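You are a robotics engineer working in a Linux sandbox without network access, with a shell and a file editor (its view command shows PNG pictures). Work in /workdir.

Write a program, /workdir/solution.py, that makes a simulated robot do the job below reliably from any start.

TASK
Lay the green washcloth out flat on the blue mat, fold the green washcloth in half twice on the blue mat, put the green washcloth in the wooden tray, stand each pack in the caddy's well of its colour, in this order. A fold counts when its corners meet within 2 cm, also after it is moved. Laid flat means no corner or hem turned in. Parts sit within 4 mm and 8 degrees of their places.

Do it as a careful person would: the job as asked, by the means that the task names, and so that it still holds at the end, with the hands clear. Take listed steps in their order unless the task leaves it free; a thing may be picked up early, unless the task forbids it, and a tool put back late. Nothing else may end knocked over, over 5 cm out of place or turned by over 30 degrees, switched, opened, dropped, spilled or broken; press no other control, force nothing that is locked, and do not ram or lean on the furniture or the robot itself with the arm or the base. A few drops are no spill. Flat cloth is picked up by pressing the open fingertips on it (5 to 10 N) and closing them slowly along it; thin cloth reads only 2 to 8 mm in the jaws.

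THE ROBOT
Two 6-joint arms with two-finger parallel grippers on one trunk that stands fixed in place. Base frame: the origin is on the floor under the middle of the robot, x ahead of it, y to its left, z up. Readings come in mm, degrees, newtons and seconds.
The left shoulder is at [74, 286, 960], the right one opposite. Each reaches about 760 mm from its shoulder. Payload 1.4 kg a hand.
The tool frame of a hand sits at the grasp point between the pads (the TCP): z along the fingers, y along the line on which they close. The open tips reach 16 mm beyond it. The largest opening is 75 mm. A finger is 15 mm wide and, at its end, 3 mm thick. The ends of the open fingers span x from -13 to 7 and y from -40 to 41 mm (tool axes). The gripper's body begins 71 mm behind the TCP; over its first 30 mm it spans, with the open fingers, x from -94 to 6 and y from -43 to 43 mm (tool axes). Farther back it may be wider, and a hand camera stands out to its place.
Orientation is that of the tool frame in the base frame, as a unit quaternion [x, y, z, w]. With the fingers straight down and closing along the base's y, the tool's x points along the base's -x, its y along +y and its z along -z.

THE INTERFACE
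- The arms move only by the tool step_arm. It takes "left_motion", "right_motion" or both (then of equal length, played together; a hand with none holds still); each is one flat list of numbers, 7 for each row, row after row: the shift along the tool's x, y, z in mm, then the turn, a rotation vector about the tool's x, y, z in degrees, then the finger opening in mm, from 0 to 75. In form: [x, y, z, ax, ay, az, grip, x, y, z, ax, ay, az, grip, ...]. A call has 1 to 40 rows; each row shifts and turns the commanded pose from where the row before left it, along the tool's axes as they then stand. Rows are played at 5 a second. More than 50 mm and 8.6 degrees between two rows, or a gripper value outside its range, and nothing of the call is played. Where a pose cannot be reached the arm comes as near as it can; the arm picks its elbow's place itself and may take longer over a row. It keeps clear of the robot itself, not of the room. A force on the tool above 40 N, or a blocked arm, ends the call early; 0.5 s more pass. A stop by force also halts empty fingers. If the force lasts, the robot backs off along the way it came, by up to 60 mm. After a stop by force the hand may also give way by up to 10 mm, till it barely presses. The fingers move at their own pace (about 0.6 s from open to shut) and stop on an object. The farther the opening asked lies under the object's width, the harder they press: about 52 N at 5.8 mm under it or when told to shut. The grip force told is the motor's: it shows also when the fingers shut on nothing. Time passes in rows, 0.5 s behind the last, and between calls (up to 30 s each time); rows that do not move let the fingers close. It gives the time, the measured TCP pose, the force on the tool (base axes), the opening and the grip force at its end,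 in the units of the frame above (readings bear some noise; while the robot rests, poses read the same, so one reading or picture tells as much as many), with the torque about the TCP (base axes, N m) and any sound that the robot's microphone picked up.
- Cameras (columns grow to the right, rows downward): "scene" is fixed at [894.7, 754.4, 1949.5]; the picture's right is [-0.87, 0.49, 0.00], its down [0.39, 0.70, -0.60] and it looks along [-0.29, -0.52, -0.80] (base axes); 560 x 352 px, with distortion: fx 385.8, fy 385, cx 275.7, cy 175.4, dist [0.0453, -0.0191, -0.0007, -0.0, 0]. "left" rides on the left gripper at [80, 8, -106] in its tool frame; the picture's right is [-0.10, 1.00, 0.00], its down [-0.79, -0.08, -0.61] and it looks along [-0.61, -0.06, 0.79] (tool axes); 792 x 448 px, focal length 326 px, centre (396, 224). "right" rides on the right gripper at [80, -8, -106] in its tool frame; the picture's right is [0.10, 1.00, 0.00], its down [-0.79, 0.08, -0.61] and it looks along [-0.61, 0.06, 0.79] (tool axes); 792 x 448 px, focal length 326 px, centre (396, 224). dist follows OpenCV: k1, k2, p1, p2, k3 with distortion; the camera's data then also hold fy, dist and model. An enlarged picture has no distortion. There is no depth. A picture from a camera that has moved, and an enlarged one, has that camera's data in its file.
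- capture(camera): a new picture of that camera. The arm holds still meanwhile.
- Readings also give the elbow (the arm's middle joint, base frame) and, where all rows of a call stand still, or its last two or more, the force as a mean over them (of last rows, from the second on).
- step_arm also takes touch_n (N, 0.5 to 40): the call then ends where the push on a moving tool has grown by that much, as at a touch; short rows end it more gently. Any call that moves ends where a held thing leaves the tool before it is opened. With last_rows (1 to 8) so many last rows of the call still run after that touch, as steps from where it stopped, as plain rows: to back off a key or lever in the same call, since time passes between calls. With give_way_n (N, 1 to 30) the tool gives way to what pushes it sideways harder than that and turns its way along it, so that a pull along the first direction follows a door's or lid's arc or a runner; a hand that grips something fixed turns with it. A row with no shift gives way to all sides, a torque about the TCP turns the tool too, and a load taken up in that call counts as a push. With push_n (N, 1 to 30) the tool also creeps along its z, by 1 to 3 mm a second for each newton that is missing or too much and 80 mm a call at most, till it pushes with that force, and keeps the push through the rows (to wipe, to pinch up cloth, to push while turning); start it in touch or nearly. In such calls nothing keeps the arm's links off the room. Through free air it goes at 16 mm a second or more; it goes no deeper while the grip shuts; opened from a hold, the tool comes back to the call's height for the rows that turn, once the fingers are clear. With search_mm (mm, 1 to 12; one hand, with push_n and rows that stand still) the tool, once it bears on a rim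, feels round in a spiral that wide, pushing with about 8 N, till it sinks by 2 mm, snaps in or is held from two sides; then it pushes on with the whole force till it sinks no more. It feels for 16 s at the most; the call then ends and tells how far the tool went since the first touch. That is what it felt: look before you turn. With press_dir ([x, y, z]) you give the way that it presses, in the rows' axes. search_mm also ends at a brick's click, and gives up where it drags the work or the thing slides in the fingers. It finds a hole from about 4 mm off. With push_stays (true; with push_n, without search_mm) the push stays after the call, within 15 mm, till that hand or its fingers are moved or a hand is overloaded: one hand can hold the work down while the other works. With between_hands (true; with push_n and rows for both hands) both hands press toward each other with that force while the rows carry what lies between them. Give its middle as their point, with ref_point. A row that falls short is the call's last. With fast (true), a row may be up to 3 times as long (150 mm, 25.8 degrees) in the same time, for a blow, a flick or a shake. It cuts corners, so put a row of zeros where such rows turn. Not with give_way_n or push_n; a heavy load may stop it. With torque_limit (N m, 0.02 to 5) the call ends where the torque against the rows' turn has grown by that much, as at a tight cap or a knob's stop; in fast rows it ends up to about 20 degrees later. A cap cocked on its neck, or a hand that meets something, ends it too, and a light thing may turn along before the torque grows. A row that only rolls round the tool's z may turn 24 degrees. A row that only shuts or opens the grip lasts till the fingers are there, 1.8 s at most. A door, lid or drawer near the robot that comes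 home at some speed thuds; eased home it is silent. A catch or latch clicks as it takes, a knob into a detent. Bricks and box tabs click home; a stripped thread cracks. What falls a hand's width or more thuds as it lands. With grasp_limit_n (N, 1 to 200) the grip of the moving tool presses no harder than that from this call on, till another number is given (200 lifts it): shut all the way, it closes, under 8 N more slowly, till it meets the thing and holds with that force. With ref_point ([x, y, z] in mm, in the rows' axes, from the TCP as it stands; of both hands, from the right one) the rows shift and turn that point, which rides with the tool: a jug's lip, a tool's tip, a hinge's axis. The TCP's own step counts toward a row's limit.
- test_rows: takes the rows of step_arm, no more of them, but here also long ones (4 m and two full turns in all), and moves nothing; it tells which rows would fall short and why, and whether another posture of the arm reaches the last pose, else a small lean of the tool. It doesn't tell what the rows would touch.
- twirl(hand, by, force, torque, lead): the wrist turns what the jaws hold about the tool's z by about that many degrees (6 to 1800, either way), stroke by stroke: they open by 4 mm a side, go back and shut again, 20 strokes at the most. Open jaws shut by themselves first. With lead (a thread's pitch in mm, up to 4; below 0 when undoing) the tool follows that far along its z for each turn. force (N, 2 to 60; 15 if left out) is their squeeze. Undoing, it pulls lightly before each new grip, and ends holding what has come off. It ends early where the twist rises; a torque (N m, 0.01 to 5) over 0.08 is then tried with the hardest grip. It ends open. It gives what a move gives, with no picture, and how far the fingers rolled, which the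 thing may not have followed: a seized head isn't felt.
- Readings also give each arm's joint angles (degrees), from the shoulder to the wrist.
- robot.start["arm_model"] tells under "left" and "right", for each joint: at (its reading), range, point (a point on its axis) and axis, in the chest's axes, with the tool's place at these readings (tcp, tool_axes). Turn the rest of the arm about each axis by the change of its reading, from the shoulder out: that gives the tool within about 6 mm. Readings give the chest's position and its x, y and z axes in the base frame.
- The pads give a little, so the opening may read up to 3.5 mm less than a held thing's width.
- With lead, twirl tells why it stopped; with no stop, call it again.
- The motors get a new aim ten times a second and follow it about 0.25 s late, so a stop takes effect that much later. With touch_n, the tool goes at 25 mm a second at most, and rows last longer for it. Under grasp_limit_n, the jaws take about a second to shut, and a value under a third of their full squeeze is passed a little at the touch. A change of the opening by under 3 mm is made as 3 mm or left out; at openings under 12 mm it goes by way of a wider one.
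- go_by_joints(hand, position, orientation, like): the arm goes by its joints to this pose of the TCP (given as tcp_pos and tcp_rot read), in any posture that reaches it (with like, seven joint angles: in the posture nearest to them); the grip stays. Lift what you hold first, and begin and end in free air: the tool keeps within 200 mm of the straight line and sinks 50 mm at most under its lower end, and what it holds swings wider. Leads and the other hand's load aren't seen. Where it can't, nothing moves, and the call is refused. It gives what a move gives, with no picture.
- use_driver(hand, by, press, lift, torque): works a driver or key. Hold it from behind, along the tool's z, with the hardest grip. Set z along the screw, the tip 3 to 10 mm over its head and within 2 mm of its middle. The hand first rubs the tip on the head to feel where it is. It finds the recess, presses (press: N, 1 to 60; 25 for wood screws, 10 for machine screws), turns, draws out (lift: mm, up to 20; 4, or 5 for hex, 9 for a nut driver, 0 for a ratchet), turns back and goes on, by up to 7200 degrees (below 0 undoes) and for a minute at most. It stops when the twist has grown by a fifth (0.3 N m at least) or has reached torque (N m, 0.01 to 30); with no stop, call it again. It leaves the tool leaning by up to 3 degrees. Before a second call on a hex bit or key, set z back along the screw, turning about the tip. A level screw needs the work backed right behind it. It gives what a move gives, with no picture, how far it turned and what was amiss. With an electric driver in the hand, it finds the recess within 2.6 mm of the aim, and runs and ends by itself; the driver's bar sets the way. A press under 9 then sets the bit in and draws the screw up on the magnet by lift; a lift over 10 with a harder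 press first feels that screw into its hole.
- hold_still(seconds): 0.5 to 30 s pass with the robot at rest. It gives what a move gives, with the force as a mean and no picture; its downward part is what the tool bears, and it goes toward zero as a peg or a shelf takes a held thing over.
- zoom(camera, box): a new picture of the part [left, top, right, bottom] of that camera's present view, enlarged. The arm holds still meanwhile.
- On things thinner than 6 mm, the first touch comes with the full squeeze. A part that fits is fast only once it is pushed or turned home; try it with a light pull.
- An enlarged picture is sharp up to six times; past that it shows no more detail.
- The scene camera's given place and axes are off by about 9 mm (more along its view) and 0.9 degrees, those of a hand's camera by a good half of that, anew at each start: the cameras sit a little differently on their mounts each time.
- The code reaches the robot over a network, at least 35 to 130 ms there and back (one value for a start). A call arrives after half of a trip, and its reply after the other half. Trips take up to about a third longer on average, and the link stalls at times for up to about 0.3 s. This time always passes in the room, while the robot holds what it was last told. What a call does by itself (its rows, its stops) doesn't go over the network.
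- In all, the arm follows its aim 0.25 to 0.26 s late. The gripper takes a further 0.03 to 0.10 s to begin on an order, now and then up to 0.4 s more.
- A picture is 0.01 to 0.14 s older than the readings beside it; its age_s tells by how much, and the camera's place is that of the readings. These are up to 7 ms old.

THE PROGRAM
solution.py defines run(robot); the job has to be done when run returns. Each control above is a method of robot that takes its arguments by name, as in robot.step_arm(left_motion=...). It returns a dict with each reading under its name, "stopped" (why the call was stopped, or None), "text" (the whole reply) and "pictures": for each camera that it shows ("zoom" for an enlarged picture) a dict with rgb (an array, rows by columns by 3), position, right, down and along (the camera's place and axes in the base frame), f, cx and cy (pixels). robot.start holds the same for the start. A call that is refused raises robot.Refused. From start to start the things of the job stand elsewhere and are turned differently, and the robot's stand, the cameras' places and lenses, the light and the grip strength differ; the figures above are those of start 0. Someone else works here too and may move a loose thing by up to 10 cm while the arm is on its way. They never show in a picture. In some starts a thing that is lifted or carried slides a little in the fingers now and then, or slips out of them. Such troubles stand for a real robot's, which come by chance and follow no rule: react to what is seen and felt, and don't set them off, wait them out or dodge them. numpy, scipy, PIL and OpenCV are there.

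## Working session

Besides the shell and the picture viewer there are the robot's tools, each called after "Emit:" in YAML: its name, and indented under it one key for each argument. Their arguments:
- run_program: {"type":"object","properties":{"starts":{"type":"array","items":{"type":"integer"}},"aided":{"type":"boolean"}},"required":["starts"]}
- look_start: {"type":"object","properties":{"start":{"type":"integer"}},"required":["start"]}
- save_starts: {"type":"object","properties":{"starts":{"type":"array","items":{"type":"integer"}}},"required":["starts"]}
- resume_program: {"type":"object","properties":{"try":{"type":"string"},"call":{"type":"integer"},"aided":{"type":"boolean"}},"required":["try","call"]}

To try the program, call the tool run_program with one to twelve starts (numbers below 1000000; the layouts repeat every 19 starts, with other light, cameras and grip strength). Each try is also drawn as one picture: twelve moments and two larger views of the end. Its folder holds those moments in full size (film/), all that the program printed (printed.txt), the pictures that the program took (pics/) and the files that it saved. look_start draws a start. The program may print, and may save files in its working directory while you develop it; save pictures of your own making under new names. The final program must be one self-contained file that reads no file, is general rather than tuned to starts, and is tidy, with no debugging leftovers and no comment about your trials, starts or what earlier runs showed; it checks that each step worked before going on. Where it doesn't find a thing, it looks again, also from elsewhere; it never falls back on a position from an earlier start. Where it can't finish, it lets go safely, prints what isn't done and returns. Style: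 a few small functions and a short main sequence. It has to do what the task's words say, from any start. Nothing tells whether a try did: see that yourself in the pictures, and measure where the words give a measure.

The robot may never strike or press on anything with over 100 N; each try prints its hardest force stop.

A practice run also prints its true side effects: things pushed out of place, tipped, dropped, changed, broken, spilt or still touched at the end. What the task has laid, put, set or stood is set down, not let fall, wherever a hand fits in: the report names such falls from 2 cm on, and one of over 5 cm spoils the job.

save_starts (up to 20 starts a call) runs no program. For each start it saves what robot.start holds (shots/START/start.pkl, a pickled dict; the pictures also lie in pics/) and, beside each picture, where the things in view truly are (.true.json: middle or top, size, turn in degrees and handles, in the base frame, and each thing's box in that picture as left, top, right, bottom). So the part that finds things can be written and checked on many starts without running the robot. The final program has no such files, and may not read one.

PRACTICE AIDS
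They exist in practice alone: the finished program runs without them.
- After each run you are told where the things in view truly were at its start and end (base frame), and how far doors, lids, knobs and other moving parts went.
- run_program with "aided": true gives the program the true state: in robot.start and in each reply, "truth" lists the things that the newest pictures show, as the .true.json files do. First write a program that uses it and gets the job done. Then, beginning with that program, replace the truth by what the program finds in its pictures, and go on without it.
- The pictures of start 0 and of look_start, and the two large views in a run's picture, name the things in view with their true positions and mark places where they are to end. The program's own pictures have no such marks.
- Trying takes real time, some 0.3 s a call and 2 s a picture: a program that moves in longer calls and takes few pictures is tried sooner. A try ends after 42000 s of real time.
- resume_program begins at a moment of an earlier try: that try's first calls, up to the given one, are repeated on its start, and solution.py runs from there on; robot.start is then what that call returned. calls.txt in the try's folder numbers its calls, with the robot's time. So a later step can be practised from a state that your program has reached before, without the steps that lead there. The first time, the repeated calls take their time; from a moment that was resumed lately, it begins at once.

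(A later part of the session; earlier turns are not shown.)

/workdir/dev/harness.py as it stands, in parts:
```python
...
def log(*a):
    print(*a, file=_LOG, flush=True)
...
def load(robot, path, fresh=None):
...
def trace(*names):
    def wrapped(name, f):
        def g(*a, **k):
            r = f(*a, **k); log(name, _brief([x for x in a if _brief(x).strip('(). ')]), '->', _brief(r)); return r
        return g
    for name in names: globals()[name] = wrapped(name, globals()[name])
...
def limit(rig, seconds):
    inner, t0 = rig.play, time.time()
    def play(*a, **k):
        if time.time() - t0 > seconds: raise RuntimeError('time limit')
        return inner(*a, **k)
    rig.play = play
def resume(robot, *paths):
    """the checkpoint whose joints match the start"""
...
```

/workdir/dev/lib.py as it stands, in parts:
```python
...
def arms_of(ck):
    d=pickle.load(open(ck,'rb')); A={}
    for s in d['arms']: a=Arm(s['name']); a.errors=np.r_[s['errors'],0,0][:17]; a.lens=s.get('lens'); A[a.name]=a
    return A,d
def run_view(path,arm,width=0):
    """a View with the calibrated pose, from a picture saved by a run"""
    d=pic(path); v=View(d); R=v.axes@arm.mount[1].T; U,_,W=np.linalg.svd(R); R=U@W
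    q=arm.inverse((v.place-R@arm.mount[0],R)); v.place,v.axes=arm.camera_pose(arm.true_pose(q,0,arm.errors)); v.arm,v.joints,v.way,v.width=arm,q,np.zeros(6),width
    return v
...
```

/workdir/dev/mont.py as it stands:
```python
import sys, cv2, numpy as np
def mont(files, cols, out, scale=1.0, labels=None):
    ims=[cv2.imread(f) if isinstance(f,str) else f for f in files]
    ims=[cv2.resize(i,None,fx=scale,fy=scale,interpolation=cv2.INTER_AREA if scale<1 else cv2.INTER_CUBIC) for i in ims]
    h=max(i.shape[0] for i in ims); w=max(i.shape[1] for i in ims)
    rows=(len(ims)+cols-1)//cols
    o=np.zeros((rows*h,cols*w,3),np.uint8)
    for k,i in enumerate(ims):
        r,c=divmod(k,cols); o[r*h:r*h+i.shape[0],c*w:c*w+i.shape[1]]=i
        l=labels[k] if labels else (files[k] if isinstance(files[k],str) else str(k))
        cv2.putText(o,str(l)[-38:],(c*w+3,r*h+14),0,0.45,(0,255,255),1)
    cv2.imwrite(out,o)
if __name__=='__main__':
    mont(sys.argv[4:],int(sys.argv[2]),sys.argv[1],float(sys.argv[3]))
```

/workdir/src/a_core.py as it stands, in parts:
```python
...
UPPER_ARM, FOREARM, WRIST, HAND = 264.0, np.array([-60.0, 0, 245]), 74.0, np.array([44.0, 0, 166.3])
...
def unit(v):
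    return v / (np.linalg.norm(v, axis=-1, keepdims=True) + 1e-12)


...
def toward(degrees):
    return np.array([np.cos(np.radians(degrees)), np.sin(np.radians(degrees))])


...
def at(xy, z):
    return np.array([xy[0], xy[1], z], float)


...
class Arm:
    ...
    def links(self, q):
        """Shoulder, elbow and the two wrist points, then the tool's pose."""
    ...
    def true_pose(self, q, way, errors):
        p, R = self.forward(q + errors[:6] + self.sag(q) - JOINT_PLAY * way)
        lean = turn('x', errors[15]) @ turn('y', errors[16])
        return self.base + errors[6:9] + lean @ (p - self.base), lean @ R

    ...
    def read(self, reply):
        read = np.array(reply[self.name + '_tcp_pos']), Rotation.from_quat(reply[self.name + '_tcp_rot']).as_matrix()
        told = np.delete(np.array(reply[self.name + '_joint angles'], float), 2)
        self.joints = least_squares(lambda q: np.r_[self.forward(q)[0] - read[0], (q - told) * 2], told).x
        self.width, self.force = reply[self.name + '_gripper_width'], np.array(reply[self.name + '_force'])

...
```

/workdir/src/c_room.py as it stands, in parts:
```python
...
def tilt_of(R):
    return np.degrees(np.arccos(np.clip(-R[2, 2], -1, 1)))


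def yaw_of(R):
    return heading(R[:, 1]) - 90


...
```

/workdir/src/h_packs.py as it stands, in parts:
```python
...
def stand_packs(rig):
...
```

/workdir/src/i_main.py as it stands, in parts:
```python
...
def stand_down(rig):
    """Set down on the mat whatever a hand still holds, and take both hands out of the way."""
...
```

```bash
cd /workdir && cat > dev/e31.py <<'EOF'
exec(open('/workdir/dev/e15.py').read().split('def run(robot)')[0])
def run(robot):
    rig,more=resume(robot,'0*_start*/ck_packs.pkl'); limit(rig,1200)
    try: stand_packs(rig); stand_down(rig); print('done')
    except Exception as e: log(traceback.format_exc()); print('EXC',e)
EOF
grep -n "capture\|zoom" runs/044_start4/log.txt | awk '$2+0==0' | sed -n '1,3p'; ls runs/044_start4/pics | grep -v json | tr '\n' ' ' | cut -c1-3000; head -5 runs/044_start4/calls.txt; grep -n "^ *18[0-9]\|^ *38[0-3]" runs/044_start4/calls.txt | cut -c1-140
```

```text
4:  #4 t=8.6 rt=0.6 capture  {'camera': 'left'}
6:  #6 t=10.6 rt=0.7 capture  {'camera': 'left'}
8:  #8 t=13.1 rt=0.6 capture  {'camera': 'left'}
000_left.png 000_right.png 000_scene.png 005_left.png 007_left.png 009_left.png 012_left.png 014_left.png 016_left.png 017_zoom.png 024_right.png 026_right.png 028_right.png 031_right.png 033_right.png 035_right.png 036_zoom.png 042_left.png 043_scene.png 045_left.png 048_left.png 050_left.png 065_scene.png 067_left.png 070_left.png 072_left.png 089_scene.png 091_left.png 093_left.png 096_left.png 097_right.png 107_scene.png 109_left.png 111_left.png 114_left.png 116_left.png 117_scene.png 119_left.png 120_right.png 129_left.png 130_right.png 132_left.png 133_right.png 139_scene.png 140_scene.png 142_left.png 144_left.png 151_left.png 157_scene.png 158_scene.png 160_left.png 162_left.png 165_left.png 167_left.png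 179_scene.png 180_scene.png 182_left.png 184_left.png 187_right.png 190_right.png 192_right.png 194_right.png 197_right.png 200_right.png 212_right.png 213_zoom.png 217_right.png 218_zoom.png 222_right.png 223_zoom.png 227_right.png 228_zoom.png 236_right.png 239_right.png 250_right.png 251_zoom.png 255_right.png 256_zoom.png 260_right.png 261_zoom.png 269_right.png 272_right.png 283_right.png 284_zoom.png 288_right.png 289_zoom.png 293_right.png 294_zoom.png 298_right.png 299_zoom.png 307_right.png 310_right.png 320_right.png 321_zoom.png 324_right.png 325_zoom.png 330_right.png 331_zoom.png 334_right.png 335_zoom.png 342_right.png 345_right.png 356_right.png 357_zoom.png 361_right.png 362_zoom.png 366_right.png 367_zoom.png 373_right.png 374_zoom.png 378_right.png 379_zoom.png 384_right.png 385_zoom.png 391_right.png 392_zoom.png 398_right.png 399_zoom.png 402_right.png 403_zoom.png 409_right.png 410_zoom.png 412_right.png 413_zoom.png 418_right.png 419_zoom.png 425_right.png 426_zoom.png 428_right.png 429_zoom.png 434_right.png 435_zoom.png 440_right.png 441_zoom.png 452_right.png 454_right.png 456_right.png 458_right.png 460_right.png 463_right.png 465_right.png 467_right.png 470_right.png 481_right.png 482_zoom.png 487_right.png 488_zoom.png 491_right.png 492_zoom.png 499_right.png 502_right.png 513_right.png 514_zoom.png 518_right.png 519_zoom.png 521_right.png 522_zoom.png 530_right.png 532_right.png 534_right.png 537_right.png 539_right.png 541_right.png 543_right.png 546_right.png 548_right.png 550_right.png 552_right.png 555_right.png 557_right.png 559_right.png 562_right.png 564_right.png 566_right.png 568_right.png 570_right.png 572_right.png 574_right.png 578_right.png 580_right.png 582_right.png 584_right.png 586_right.png 588_right.png 590_right.png 593_right.png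 596_right.png 598_right.png 600_right.png 602_right.png 604_right.png 606_right.png 609_right.png 611_right.png 613_right.png 615_right.png 618_right.png 620_right.png 622_right.png 625_right.png 627_right.png 629_right.png 631_right.png 633_right.png 635_right.png 637_right.png 641_right.png 643_right.png 645_right.png 647_right.png 649_right.png 651_right.png 653_right.png 656_right.png 658_right.png 660_right.png 662_right.png 665_right.png 667_right.png 669_ri
1 2.6 s step_arm
2 4.2 s step_arm
3 8.6 s step_arm
4 8.6 s capture
5 10.6 s step_arm
180:180 373.4 s step_arm
181:181 375.8 s step_arm
182:182 377.1 s step_arm
183:183 378.5 s step_arm
184:184 378.6 s capture
185:185 378.6 s zoom
186:186 380.6 s step_arm
187:187 382.1 s step_arm
188:188 383.5 s step_arm
189:189 383.5 s capture
380:380 607.6 s step_arm
381:381 607.6 s capture
382:382 607.7 s zoom
383:383 609.6 s step_arm
```

```bash
cd /workdir && P=runs/044_start4/pics; python3 dev/mont.py /tmp/m.png 2 0.8 $P/212_right.png $P/213_zoom.png $P/227_right.png $P/228_zoom.png $P/425_right.png $P/426_zoom.png
```

```text
(no output)
```

View /tmp/m.png

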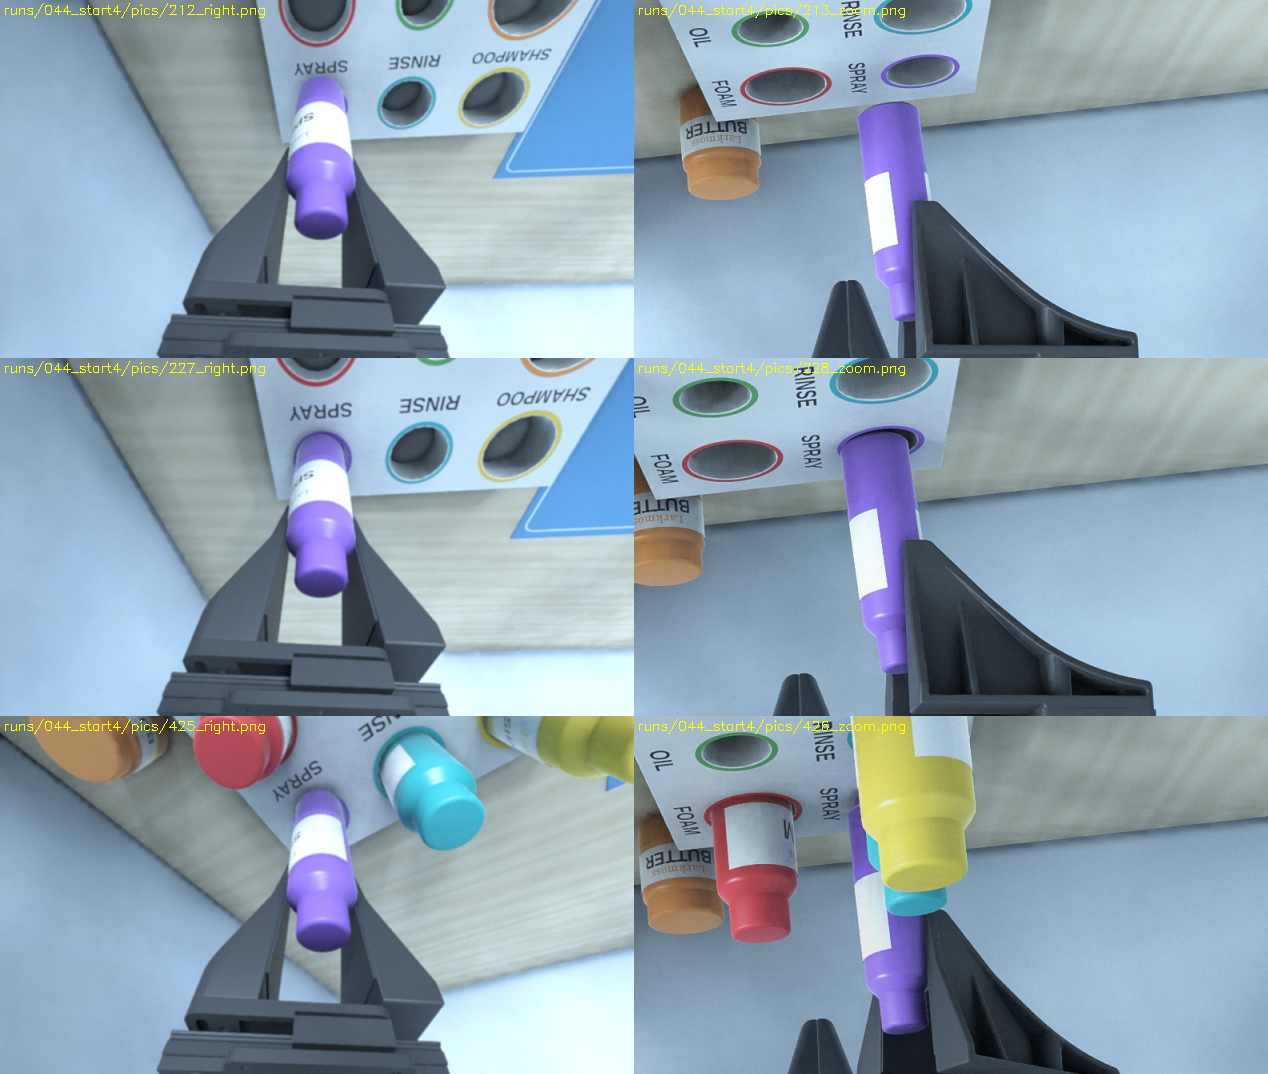

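```bash
cd /workdir
cat > dev/e31.py <<'EOF'
exec(open('/workdir/dev/e15.py').read().split('def run(robot)')[0])
trace('wells_shift','fit_standing')
def run(robot):
    rig,more=resume(robot,'0*_start*/ck_packs.pkl'); limit(rig,330); log('OFF',rig.off,rig.mat,rig.right.errors)
    try: stand_packs(rig); stand_down(rig); print('done')
    except Exception as e: log(traceback.format_exc()); print('EXC',e)
EOF
dev/build.sh dev/e31.py; grep -n "exec" dev/build.sh; cat dev/build.sh
```

```text
built
#!/bin/bash
# usage: dev/build.sh experiment.py  -> solution.py
cd /workdir; cat $(ls src/[a-y]_*.py) dev/harness.py "$1" > solution.py; python3 -m py_compile solution.py && echo built
```

Emit:
resume_program:
  try: "runs/044_start4"
  call: 159
  aided: true

```text
start 4: the program ran to its end; ended at 692 s after 225 calls; force stops 0; side effects: none; picture: runs/051_start4/film.png
truly, at the start (base frame, mm): green washcloth middle [311.0, 382.0, 754.0], its own corners [[390.0, 372.0, 749.0], [376.0, 309.0, 745.0], [231.0, 248.0, 743.0], [214.0, 500.0, 743.0]], 53% lying open; blue mat top [428.0, 0.0, 741.0], turned -90.0 degrees; towel basket top [646.0, 323.0, 745.0], turned -84.0 degrees; baby shampoo bottle middle [354.0, -324.0, 795.0], turned 28.0 degrees; hair rinse bottle middle [363.0, -250.0, 790.0], turned 83.0 degrees; curl spray can middle [242.0, -270.0, 792.0], turned 23.0 degrees; hair butter jar middle [413.0, -450.0, 767.0], turned 179.0 degrees; scalp oil bottle middle [248.0, -325.0, 775.0], turned -3.0 degrees; hair foam bottle middle [249.0, -433.0, 782.0], turned 61.0 degrees; white hair wash caddy middle [488.0, -310.0, 755.0], turned -90.0 degrees; wooden tray middle [646.0, 323.0, 760.0], turned -84.0 degrees
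truly, at the end (base frame, mm): green washcloth middle [638.0, 322.0, 758.0], its own corners [[571.0, 374.0, 748.0], [569.0, 373.0, 767.0], [570.0, 383.0, 759.0], [572.0, 377.0, 753.0]], 26% lying open; blue mat top [428.0, 0.0, 741.0], turned -90.0 degrees; towel basket top [646.0, 323.0, 745.0], turned -84.0 degrees; baby shampoo bottle middle [528.0, -245.0, 800.0], turned 40.0 degrees; hair rinse bottle middle [529.0, -309.0, 795.0], turned 57.0 degrees; curl spray can middle [402.0, -72.0, 793.0], turned -34.0 degrees; hair butter jar middle [459.0, -247.0, 772.0], turned -60.0 degrees; scalp oil bottle middle [248.0, -325.0, 775.0], turned -3.0 degrees; hair foam bottle middle [460.0, -373.0, 787.0], turned 71.0 degrees; white hair wash caddy middle [488.0, -310.0, 755.0], turned -90.0 degrees; yellow toddler t-shirt middle [447.0, 642.0, 760.0], its own corners (two of the hem, then the upper outer ends) [[402.0, 663.0, 741.0], [434.0, 659.0, 742.0], [385.0, 672.0, 743.0], [477.0, 588.0, 741.0]], the middle of its top edge [454.0, 711.0, 742.0], 28% lying open; wooden tray middle [646.0, 323.0, 760.0], turned -84.0 degrees
EXC time limit
```

```bash
cd /workdir && grep -v "^  #" runs/051_start4/log.txt | sed -e 's/(yellow teal purple orange green red) //' | cut -c1-200 | head -90
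```

```text
RESUME /workdir/runs/044_start4/ck_packs.pkl 0.11420387786176402
OFF [-7.8  4.6] [420.2   4.6   0.2] [ 0.2  1.5  0.8  3.6 -1.3  1.1 16.9 -1.5  3.3 -0.5 -0.7  0.8 -0.1 -0.3  0.  -0.  -1.6]
fit_standing (yellow [350.2, -321.4, 740.0]) -> ([351.3, -319.5, 740.0] [0.0, 0.0, 1.0] 0.37)
fit_standing (yellow [355.2, -306.4, 770.0]) -> ([353.5, -305.4, 770.0] [0.0, 0.0, 1.0] 0.13)
fit_standing (yellow [526.1, -241.9, 745.0] 2.00) -> ([524.9, -235.8, 745.0] [0.0, 0.0, 1.0] 0.02)
fit_standing (teal [360.2, -246.4, 740.0]) -> ([360.7, -246.5, 740.0] [0.0, 0.0, 1.0] 0.45)
fit_standing (teal [355.2, -241.4, 770.0]) -> ([355.6, -243.5, 770.0] [0.0, 0.0, 1.0] 0.20)
fit_standing (teal [527.9, -306.3, 745.0] 2.00) -> ([532.4, -306.2, 745.0] [0.0, 0.0, 1.0] 0.02)
fit_standing (purple [240.2, -266.4, 740.0]) -> ([238.6, -267.1, 740.0] [0.0, 0.0, 1.0] 0.55)
fit_standing (purple [235.2, -281.4, 770.0]) -> ([235.6, -279.0, 770.0] [0.0, 0.0, 1.0] 0.18)
fit_standing (purple [528.7, -370.5, 745.0] 2.00) -> ([531.8, -371.9, 745.0] [0.0, 0.0, 1.0] 0.01)
fit_standing (orange [410.2, -446.4, 740.0]) -> ([412.1, -445.8, 740.0] [0.0, 0.0, 1.0] 0.37)
fit_standing (orange [410.2, -446.4, 770.0]) -> ([411.9, -445.7, 770.0] [0.0, 0.0, 1.0] 0.23)
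fit_standing (orange [457.5, -242.0, 745.0] 2.00) -> ([458.6, -234.4, 745.0] [0.0, 0.0, 1.0] 0.03)
fit_standing (green [245.2, -326.4, 740.0]) -> ([245.2, -321.5, 740.0] [0.0, 0.0, 1.0] 0.45)
fit_standing (green [245.2, -311.4, 770.0]) -> ([247.8, -311.7, 770.0] [0.0, 0.0, 1.0] 0.23)
fit_standing (green [458.2, -306.3, 745.0] 2.00) -> ([456.0, -309.5, 745.0] [0.0, 0.0, 1.0] 0.00)
fit_standing (red [250.2, -426.4, 740.0]) -> ([248.2, -429.0, 740.0] [0.0, 0.0, 1.0] 0.52)
fit_standing (red [240.2, -441.4, 770.0]) -> ([243.9, -432.9, 770.0] [0.0, 0.0, 1.0] 0.17)
fit_standing (red [458.7, -370.2, 745.0] 2.00) -> ([455.2, -373.1, 745.0] [0.0, 0.0, 1.0] 0.02)
STOCK [('yellow', '[351.3, -319.5, 740.0]', ''), ('teal', '[360.7, -246.5, 740.0]', ''), ('purple', '[238.6, -267.1, 740.0]', ''), ('orange', '[412.1, -445.8, 740.0]', ''), ('green', '[245.2, -321.5, 
  wells ['[526.1, -241.9]', '[527.9, -306.3]', '[528.7, -370.5]', '[457.5, -242.0]', '[458.2, -306.3]', '[458.7, -370.2]'] wall -536.0
next_move ((yellow teal purple orange green red)) -> (purple 49.00 ([238.6, -267.1, 814.0] R(40,7)) ([528.7, -370.5, 819.0] R(-9,7)))
fit_standing (purple [238.6, -267.1, 740.0]) -> ([236.8, -258.9, 740.0] [0.0, 0.0, 1.0] 0.39)
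fit_standing (purple [236.8, -258.9, 740.0]) -> ([235.2, -266.0, 740.0] [0.0, 0.0, 1.0] 0.61)
grasp_pack (purple 49.00 ([238.6, -267.1, 814.0] R(40,7))) -> ([8.0, -0.0, 71.8] [-0.12, -0.0, -0.99])
wells_shift (purple) -> [9.9, 3.9]
wells_shift (purple) -> [-17.1, -5.6]
HELD purple foot-well [-17.    0.6  19.2] mid-well [-16.7   0.7  19.2] TRUE mid [-14.   -1.   19.5] tilt 0.3 1 caddy [488.0, -310.0] -90.0
wells_shift (purple) -> [3.2, -0.9]
wells_shift (purple) -> [-20.4, -4.8]
HELD purple foot-well [-5.4 -3.3  0.7] mid-well [-4.9 -3.5  0.7] TRUE mid [-3.  -1.   1.5] tilt 0.6 2 caddy [488.0, -310.0] -90.0
wells_shift (purple) -> [1.6, 0.6]
wells_shift (purple) -> [-22.0, -4.9]
HELD purple foot-well [-3.4 -2.7  6.1] mid-well [-3.3 -2.7  6.1] TRUE mid [0.  1.  7.5] tilt 0.2 2 caddy [488.0, -310.0] -90.0
wells_shift (purple) -> [-0.45, -1.2]
wells_shift (purple) -> [-21.3, -4.0]
HELD purple foot-well [-2.2  5.6  5.1] mid-well [-1.8  5.5  5.1] TRUE mid [1.  4.  4.5] tilt 0.4 2 caddy [488.0, -310.0] -90.0
into_well (purple ([8.0, -0.0, 71.8] [-0.12, -0.0, -0.99]) R(-9,7)) -> True
next_move ((yellow teal purple orange green red)) -> (teal 53.00 ([360.7, -246.5, 810.0] R(25,7)) ([542.2, -303.9, 815.0] R(-0,7)))
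fit_standing (teal [360.7, -246.5, 740.0]) -> ([357.7, -244.9, 740.0] [0.0, 0.0, 1.0] 0.44)
fit_standing (teal [357.7, -244.9, 740.0]) -> ([357.4, -244.4, 740.0] [0.0, 0.0, 1.0] 0.59)
grasp_pack (teal 53.00 ([360.7, -246.5, 810.0] R(25,7))) -> ([9.2, -0.0, 68.4] [-0.12, 0.0, -0.99])
wells_shift (teal) -> [-2.1, 1.2]
wells_shift (teal) -> [-18.3, -4.6]
HELD teal foot-well [ 0.1  0.1 17.2] mid-well [ 0.3  0.2 17.2] TRUE mid [ 3.  0. 18.] tilt 0.3 1 caddy [488.0, -310.0] -90.0
wells_shift (teal) -> [-2.0, -0.4]
wells_shift (teal) -> [-16.2, -4.5]
HELD teal foot-well [1.  0.4 4. ] mid-well [1.1 0.3 4. ] TRUE mid [4. 1. 5.] tilt 0.2 1 caddy [488.0, -310.0] -90.0
into_well (teal ([9.2, -0.0, 68.4] [-0.12, 0.0, -0.99]) R(-0,7)) -> True
next_move ((yellow teal purple orange green red)) -> (yellow 58.00 ([351.3, -319.5, 819.0] R(-4,7)) ([536.3, -238.8, 824.0] R(7,7)))
fit_standing (yellow [351.3, -319.5, 740.0]) -> ([347.6, -320.5, 740.0] [0.0, 0.0, 1.0] 0.37)
fit_standing (yellow [347.6, -320.5, 740.0]) -> ([347.7, -321.2, 740.0] [0.0, 0.0, 1.0] 0.57)
grasp_pack (yellow 58.00 ([351.3, -319.5, 819.0] R(-4,7))) -> ([3.8, -0.0, 76.6] [-0.11, -0.0, -0.99])
wells_shift (yellow) -> [0.75, 0.6]
wells_shift (yellow) -> [-15.8, -4.5]
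HELD yellow foot-well [-2.5  1.8 17.1] mid-well [-1.7  1.9 17.1] TRUE mid [ 0.  1. 18.] tilt 0.8 1 caddy [488.0, -310.0] -90.0
wells_shift (yellow) -> [-1.6, -2.0]
wells_shift (yellow) -> [-14.2, -2.4]
HELD yellow foot-well [-3.3  2.5  2.2] mid-well [-2.4  2.7  2.1] TRUE mid [-1.  1.  2.] tilt 1.0 1 caddy [488.0, -310.0] -90.0
wells_shift (yellow) -> [0.0, 0.3]
wells_shift (yellow) -> [-14.2, -3.0]
HELD yellow foot-well [-4.  -4.4  1. ] mid-well [-3.4 -4.3  1. ] TRUE mid [-1. -2.  3.] tilt 0.7 1 caddy [488.0, -310.0] -90.0
wells_shift (yellow) -> [0.15, -0.45]
wells_shift (yellow) -> [-14.2, -2.8]
HELD yellow foot-well [-1.4 -4.3  1.5] mid-well [-0.8 -4.1  1.5] TRUE mid [1. 1. 4.] tilt 0.6 1 caddy [488.0, -310.0] -90.0
into_well (yellow ([3.8, -0.0, 76.6] [-0.11, -0.0, -0.99]) R(7,7)) -> True
next_move ((yellow teal purple orange green red)) -> (red 56.00 ([248.2, -429.0, 797.0] R(-19,7)) ([468.2, -368.6, 802.0] R(-10,7)))
fit_standing (red [248.2, -429.0, 740.0]) -> ([246.1, -431.9, 740.0] [0.0, 0.0, 1.0] 0.44)
fit_standing (red [246.1, -431.9, 740.0]) -> ([245.9, -431.5, 740.0] [0.0, 0.0, 1.0] 0.55)
grasp_pack (red 56.00 ([248.2, -429.0, 797.0] R(-19,7))) -> ([6.5, -0.0, 55.1] [-0.12, -0.0, -0.99])
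wells_shift (red) -> [-12.0, -2.2]
wells_shift (red) -> [-2.6, -0.9]
HELD red foot-well [ 9.2  4.5 21.2] mid-well [ 9.6  4.4 21.2] TRUE mid [10.5  4.  21.5] tilt 0.5 0 caddy [488.0, -310.0] -90.0
wells_shift (red) -> [-0.9, 1.5]
wells_shift (red) -> [-1.5, -2.4]
HELD red foot-well [ 0.4 -0.6  6.9] mid-well [ 0.4 -0.5  6.9] TRUE mid [ 0.5 -1.   7.5] tilt 0.2 0 caddy [488.0, -310.0] -90.0
into_well (red ([6.5, -0.0, 55.1] [-0.12, -0.0, -0.99]) R(-10,7)) -> True
next_move ((yellow teal purple orange green red)) -> (purple 49.00 ([543.0, -368.1, 819.0] R(-38,7)) ([525.3, -369.6, 819.0] R(-39,7)))
fit_standing (purple [543.0, -368.1, 745.0]) -> ([550.3, -370.6, 745.0] [0.0, 0.0, 1.0] 0.54)
fit_standing (purple [550.3, -370.6, 745.0]) -> ([546.7, -375.0, 745.0] [0.0, 0.0, 1.0] 0.37)
grasp_pack (purple 49.00 ([543.0, -368.1, 819.0] R(-38,7))) -> ([10.6, -0.0, 74.0] [-0.13, 0.0, -0.99])
wells_shift (purple) -> [13.2, 0.4]
wells_shift (purple) -> None
HELD purple foot-well [-12.4  -1.2  21.9] mid-well [-12.3  -0.7  21.9] TRUE mid [-58.   53.  -36.5] tilt 0.6 90 caddy [488.0, -310.0] -90.0
into_well (purple ([10.6, -0.0, 74.0] [-0.13, 0.0, -0.99]) R(-39,7)) -> False
fit_standing (yellow [525.2, -241.4, 740.0]) -> ([528.0, -240.1, 740.0] [0.0, 0.0, 1.0] 0.29)
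fit_standing (yellow [515.2, -236.4, 770.0]) -> ([520.0, -241.5, 770.0] [0.0, 0.0, 1.0] 0.24)
fit_standing (yellow [526.9, -240.8, 745.0] 2.00) -> ([525.3, -239.9, 745.0] [0.0, 0.0, 1.0] 0.51)
fit_standing (teal [525.2, -301.4, 740.0]) -> ([527.9, -304.6, 740.0] [0.0, 0.0, 1.0] 0.30)
```

```bash
cd /workdir && cat runs/044_start11/printed.txt | cut -c1-600; awk '/CHECKPOINT packs/{f=1} f' runs/044_start11/log.txt | grep -v "capture\|zoom" | grep "r:\[[0-9.]*, -5[3-9]\|r:\[[0-9.]*, -6" | cut -c1-190 | head -40; grep -i "lean\|wall" runs/044_start11/calls.txt | head -12
```

```text
EXC not in their wells: orange
  #396 t=704.7 rt=3.2 step_arm 22  r:[294.0, -566.6, 915.7] F[0.0, 0.0, -0.4] w54.6
  #398 t=706.0 rt=0.8 step_arm 3  r:[263.3, -564.4, 908.1] F[-1.1, 0.7, -1.0] w54.6 the right forearm leant on something, up to 18 N stops so far: 1 stopped in row 3 (right hand): the arm wa
  #399 t=706.9 rt=0.5 step_arm 1  r:[263.6, -565.1, 908.2] F[0.5, 0.4, -0.5] w54.6 stops so far: 1
  #410 t=740.5 rt=7.6 step_arm 6  r:[295.4, -567.2, 913.0] F[-0.9, 0.0, -0.3] w54.8 stops so far: 1
  #421 t=770.5 rt=7.8 step_arm 6  r:[293.6, -565.8, 912.6] F[0.2, 1.0, 0.5] w54.6 the right forearm leant on something, up to 16 N stops so far: 2 stopped in row 6 (right hand): the arm was 
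  #424 t=772.9 rt=0.7 step_arm 3  r:[249.9, -564.0, 907.4] F[-0.5, 1.3, -0.1] w54.6 the right forearm leant on something, up to 18 N stops so far: 3 stopped in row 3 (right hand): the arm wa
  #425 t=773.7 rt=0.5 step_arm 1  r:[249.2, -564.4, 908.6] F[0.0, 1.1, -1.1] w54.6 stops so far: 3
  #436 t=805.1 rt=8.6 step_arm 6  r:[295.6, -566.7, 913.1] F[0.7, 1.1, 0.2] w54.6 stops so far: 3
  #447 t=833.7 rt=7.5 step_arm 6  r:[294.4, -565.7, 912.3] F[0.8, 0.3, -0.2] w54.6 the right forearm leant on something, up to 11 N stops so far: 4 stopped in row 6 (right hand): the arm was
  #459 t=865.5 rt=8.5 step_arm 6  r:[295.3, -566.9, 914.3] F[0.2, 0.5, 0.3] w54.6 stops so far: 4
  #470 t=894.5 rt=7.8 step_arm 6  r:[292.8, -563.8, 911.2] F[-1.2, 1.4, -1.5] w55.4 stops so far: 4
  #481 t=924.5 rt=8.6 step_arm 6  r:[292.0, -565.5, 911.2] F[0.9, -0.8, 0.5] w55.4 stops so far: 4
  #483 t=925.8 rt=0.9 step_arm 3  r:[277.1, -564.7, 908.8] F[-1.1, 2.1, 0.0] w55.4 the right forearm leant on something, up to 19 N stops so far: 5 stopped in row 3 (right hand): the arm was
  #484 t=926.6 rt=0.8 step_arm 1  r:[276.9, -565.9, 909.1] F[1.1, 0.3, 0.6] w55.4 stops so far: 5
  #495 t=958.6 rt=9.0 step_arm 6  r:[295.7, -567.6, 916.6] F[-0.1, 0.1, 0.0] w54.8 the right forearm leant on something, up to 18 N stops so far: 5
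  #506 t=989.5 rt=9.0 step_arm 6  r:[293.9, -566.1, 911.0] F[1.0, -1.5, 0.4] w54.6 stops so far: 5
  #517 t=1021.3 rt=10.1 step_arm 6  r:[294.2, -566.7, 913.1] F[-0.5, 0.4, 1.1] w55.4 stops so far: 5
  #528 t=1052.7 rt=9.6 step_arm 6  r:[292.4, -566.4, 912.3] F[-1.7, 1.2, -0.2] w54.8 stops so far: 5
  #539 t=1083.3 rt=9.2 step_arm 6  r:[292.8, -564.3, 913.6] F[-0.6, -0.4, 0.4] w54.6 stops so far: 5
  #541 t=1085.0 rt=1.1 step_arm 3  r:[225.4, -563.5, 903.9] F[-0.7, 0.8, -0.9] w54.6 the right forearm leant on something, up to 20 N stops so far: 6 stopped in row 3 (right hand): the arm w
  #542 t=1085.9 rt=0.6 step_arm 1  r:[224.6, -562.3, 908.8] F[-0.7, 1.2, -0.3] w54.6 stops so far: 6
  #553 t=1117.7 rt=9.0 step_arm 6  r:[296.7, -567.8, 914.7] F[0.3, 0.2, -0.2] w55.0 stops so far: 6
  #564 t=1148.7 rt=9.4 step_arm 6  r:[294.6, -565.9, 912.5] F[-0.4, 0.5, 0.2] w54.6 the right forearm leant on something, up to 15 N stops so far: 7 stopped in row 6 (right hand): the arm wa
  #576 t=1181.9 rt=10.1 step_arm 6  r:[293.2, -566.6, 912.6] F[0.7, 1.2, 0.1] w54.6 stops so far: 7
  #578 t=1183.3 rt=0.9 step_arm 3  r:[268.8, -565.3, 908.7] F[-0.7, 1.2, -0.2] w54.6 the right forearm leant on something, up to 17 N stops so far: 8 stopped in row 3 (right hand): the arm w
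  #579 t=1184.2 rt=0.7 step_arm 1  r:[268.9, -566.0, 909.2] F[1.1, 0.5, -0.1] w54.6 stops so far: 8
```

```bash
cd /workdir && ls runs/044_start11/film; python3 - <<'EOF'
import cv2,glob
fs=sorted(glob.glob('runs/044_start4/film/*.png'))
import numpy as np
ims=[cv2.imread(f) for f in (fs[7],fs[9],fs[11])]
print(ims[0].shape)
h,w=ims[0].shape[:2]
out=np.hstack([cv2.resize(im[0:int(h*.45),int(w*.12):int(w*.52)],None,fx=520/(w*.4),fy=520/(w*.4),interpolation=cv2.INTER_CUBIC) for im in ims])
cv2.imwrite('/tmp/m.png',out)
EOF
```

```text
00_0s.png
01_48s.png
02_110s.png
03_186s.png
04_268s.png
05_330s.png
06_418s.png
07_490s.png
08_605s.png
09_790s.png
10_989s.png
11_1184s.png
(400, 640, 3)
```

View /tmp/m.png

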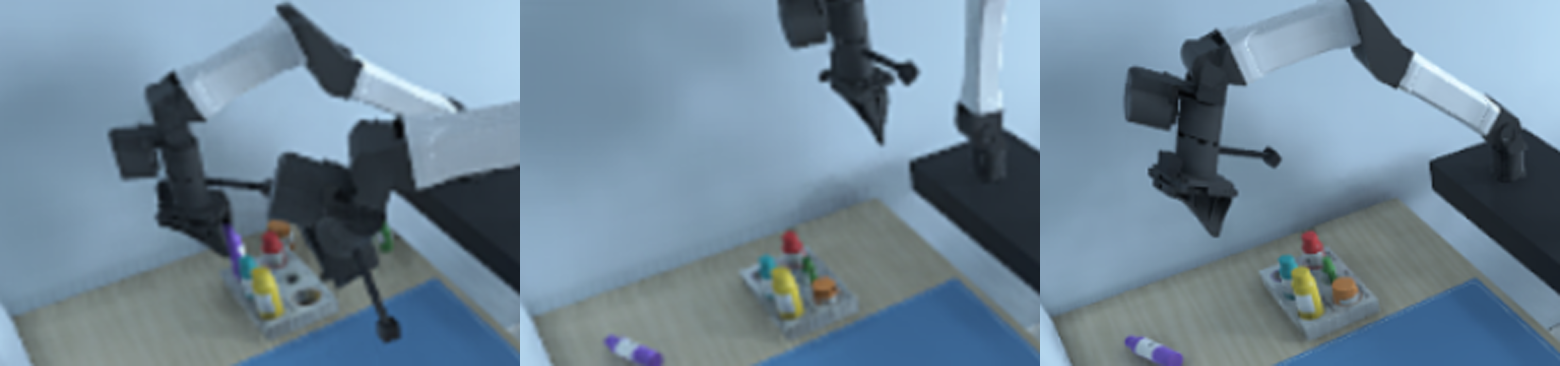

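```bash
cd /workdir && grep -n "#39[5-9] \|#42[1-3] " runs/044_start11/log.txt | cut -c1-120; python3 - <<'EOF'
import sys; sys.path.insert(0,'dev'); from lib import *
A,d=arms_of('runs/044_start11/ck_packs.pkl'); arm=A['right']; print('mat',d['rig']['mat'],'off',d['rig']['off'])
for f in sorted(glob.glob('runs/044_start11/pics/*_right.json'))[-60:]:
    v=run_view(f[:-5]+'.png',arm); p,R=arm.true_pose(v.joints,0,arm.errors)
    if p[1]<-540:
        pts,_=arm.links(v.joints+arm.errors[:6]); w=p-R@HAND; out=np.cross(at(toward(-arm.side*v.joints[0]+90),0),unit(pts[3]-pts[2]))
        print(f[-14:],p.round(),'yaw %.0f tilt %.0f'%(yaw_of(R),tilt_of(R)),'wrist',w.round(),'out',out.round(2),v.joints.round())
EOF
python3 - <<'EOF'
import json,glob
for s in range(19):
    T=json.load(open(glob.glob(f'/workdir/shots/{s}/pics/*scene.true.json')[0]))
    T=T if isinstance(T,list) else T.get('things',T)
    D={t['name']:t for t in T}
    for f in glob.glob(f'/workdir/shots/{s}/pics/*.true.json'):
        U=json.load(open(f)); U=U if isinstance(U,list) else U.get('things',U)
        for t in U: D.setdefault(t['name'],t)
    m=D['blue mat']['top']
    print(s,m[:2],[(n.split()[1],int(t['centre'][0]),int(t['centre'][1]-m[1]+540)) for n,t in D.items() if n.split()[-1] in('bottle','can','jar') and t['centre'][1]-m[1]+540<135])
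EOF
```

```text
482:  #395 t=699.4 rt=1.4 step_arm 8  r:[410.4, -404.7, 909.4] F[0.2, 0.5, -0.7] w34.6
483:  #396 t=704.7 rt=3.2 step_arm 22  r:[294.0, -566.6, 915.7] F[0.0, 0.0, -0.4] w54.6
484:  #397 t=704.7 rt=0.5 capture  {'camera': 'right'}
485:  #398 t=706.0 rt=0.8 step_arm 3  r:[263.3, -564.4, 908.1] F[-1.1, 0.7, -1.0] w54.6 the right forearm leant on somet
486:  #399 t=706.9 rt=0.5 step_arm 1  r:[263.6, -565.1, 908.2] F[0.5, 0.4, -0.5] w54.6 stops so far: 1
508:  #421 t=770.5 rt=7.8 step_arm 6  r:[293.6, -565.8, 912.6] F[0.2, 1.0, 0.5] w54.6 the right forearm leant on somethi
509:  #422 t=770.5 rt=0.5 capture  {'camera': 'right'}
510:  #423 t=771.6 rt=0.6 go_by_joints  {'hand': 'right', 'position': [293.5597814525473, -565.7903008037613, 912.635746
mat [ 373.3 -100.4   -0.1] off [-4.7 -0.4]
495_right.json [ 292. -565.  910.] yaw 13 tilt 0 wrist [ 335. -556. 1076.] out [-0.7  0.7 -0. ] [-43.  25.  89.  66.  90. -57.]
507_right.json [ 293. -567.  912.] yaw 13 tilt 0 wrist [ 336. -557. 1078.] out [-0.7  0.7 -0. ] [-43.  25.  89.  67.  90. -57.]
519_right.json [ 291. -564.  909.] yaw 13 tilt 1 wrist [ 335. -555. 1075.] out [-0.7  0.7  0. ] [-42.  25.  90.  66.  90. -56.]
530_right.json [ 290. -565.  909.] yaw 13 tilt 0 wrist [ 334. -556. 1075.] out [-0.7  0.7  0. ] [-43.  25.  90.  66.  90. -57.]
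545_right.json [ 293. -567.  914.] yaw 13 tilt 0 wrist [ 336. -557. 1080.] out [-0.7  0.7 -0. ] [-43.  25.  88.  67.  90. -57.]
557_right.json [ 292. -566.  908.] yaw 13 tilt 0 wrist [ 336. -557. 1075.] out [-0.7  0.7  0. ] [-43.  25.  89.  66.  90. -57.]
568_right.json [ 292. -567.  911.] yaw 13 tilt 0 wrist [ 336. -557. 1077.] out [-0.7  0.7  0. ] [-43.  25.  89.  67.  90. -57.]
580_right.json [ 291. -566.  910.] yaw 13 tilt 0 wrist [ 335. -557. 1076.] out [-0.7  0.7  0. ] [-43.  25.  89.  66.  90. -57.]
591_right.json [ 291. -564.  911.] yaw 13 tilt 0 wrist [ 334. -555. 1077.] out [-0.7  0.7  0. ] [-43.  25.  89.  67.  90. -57.]
606_right.json [ 295. -568.  912.] yaw 13 tilt 0 wrist [ 338. -557. 1079.] out [-0.7  0.7 -0. ] [-43.  25.  88.  67.  90. -57.]
617_right.json [ 293. -566.  910.] yaw 13 tilt 0 wrist [ 337. -556. 1076.] out [-0.7  0.7  0. ] [-43.  25.  89.  67.  90. -57.]
630_right.json [ 291. -566.  910.] yaw 13 tilt 0 wrist [ 336. -557. 1076.] out [-0.7  0.7  0. ] [-43.  25.  89.  67.  90. -57.]
0 [578.0, -100.0] [('rinse', 669, 70), ('butter', 407, 86)]
1 [428.0, -50.0] [('rinse', 486, 60), ('butter', 401, 69), ('foam', 241, 53)]
2 [528.0, 0.0] [('butter', 373, 134), ('oil', 338, 71)]
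3 [528.0, 50.0] [('rinse', 472, 91), ('butter', 332, 134), ('oil', 394, 98)]
4 [428.0, 0.0] [('butter', 413, 90), ('foam', 249, 107)]
5 [428.0, 0.0] [('spray', 277, 130), ('butter', 345, 80), ('foam', 256, 56)]
6 [528.0, 0.0] [('spray', 398, 120), ('oil', 352, 60), ('foam', 563, 76)]
7 [528.0, 0.0] [('rinse', 361, 113), ('spray', 450, 118), ('foam', 588, 77)]
8 [528.0, 0.0] [('oil', 356, 51)]
9 [578.0, -150.0] [('shampoo', 409, 53), ('butter', 479, 64)]
10 [478.0, -100.0] [('butter', 315, 112), ('foam', 391, 88)]
11 [378.0, -100.0] [('butter', 207, 66)]
12 [478.0, -50.0] [('butter', 367, 65), ('foam', 527, 72)]
13 [428.0, 0.0] [('rinse', 276, 115)]
14 [528.0, 0.0] [('butter', 384, 73)]
15 [428.0, -50.0] [('rinse', 426, 67), ('spray', 305, 61), ('oil', 356, 63)]
16 [478.0, 0.0] [('rinse', 488, 67), ('butter', 385, 108)]
17 [528.0, -100.0] [('foam', 349, 91)]
18 [428.0, -100.0] [('rinse', 237, 54), ('butter', 329, 78)]
```

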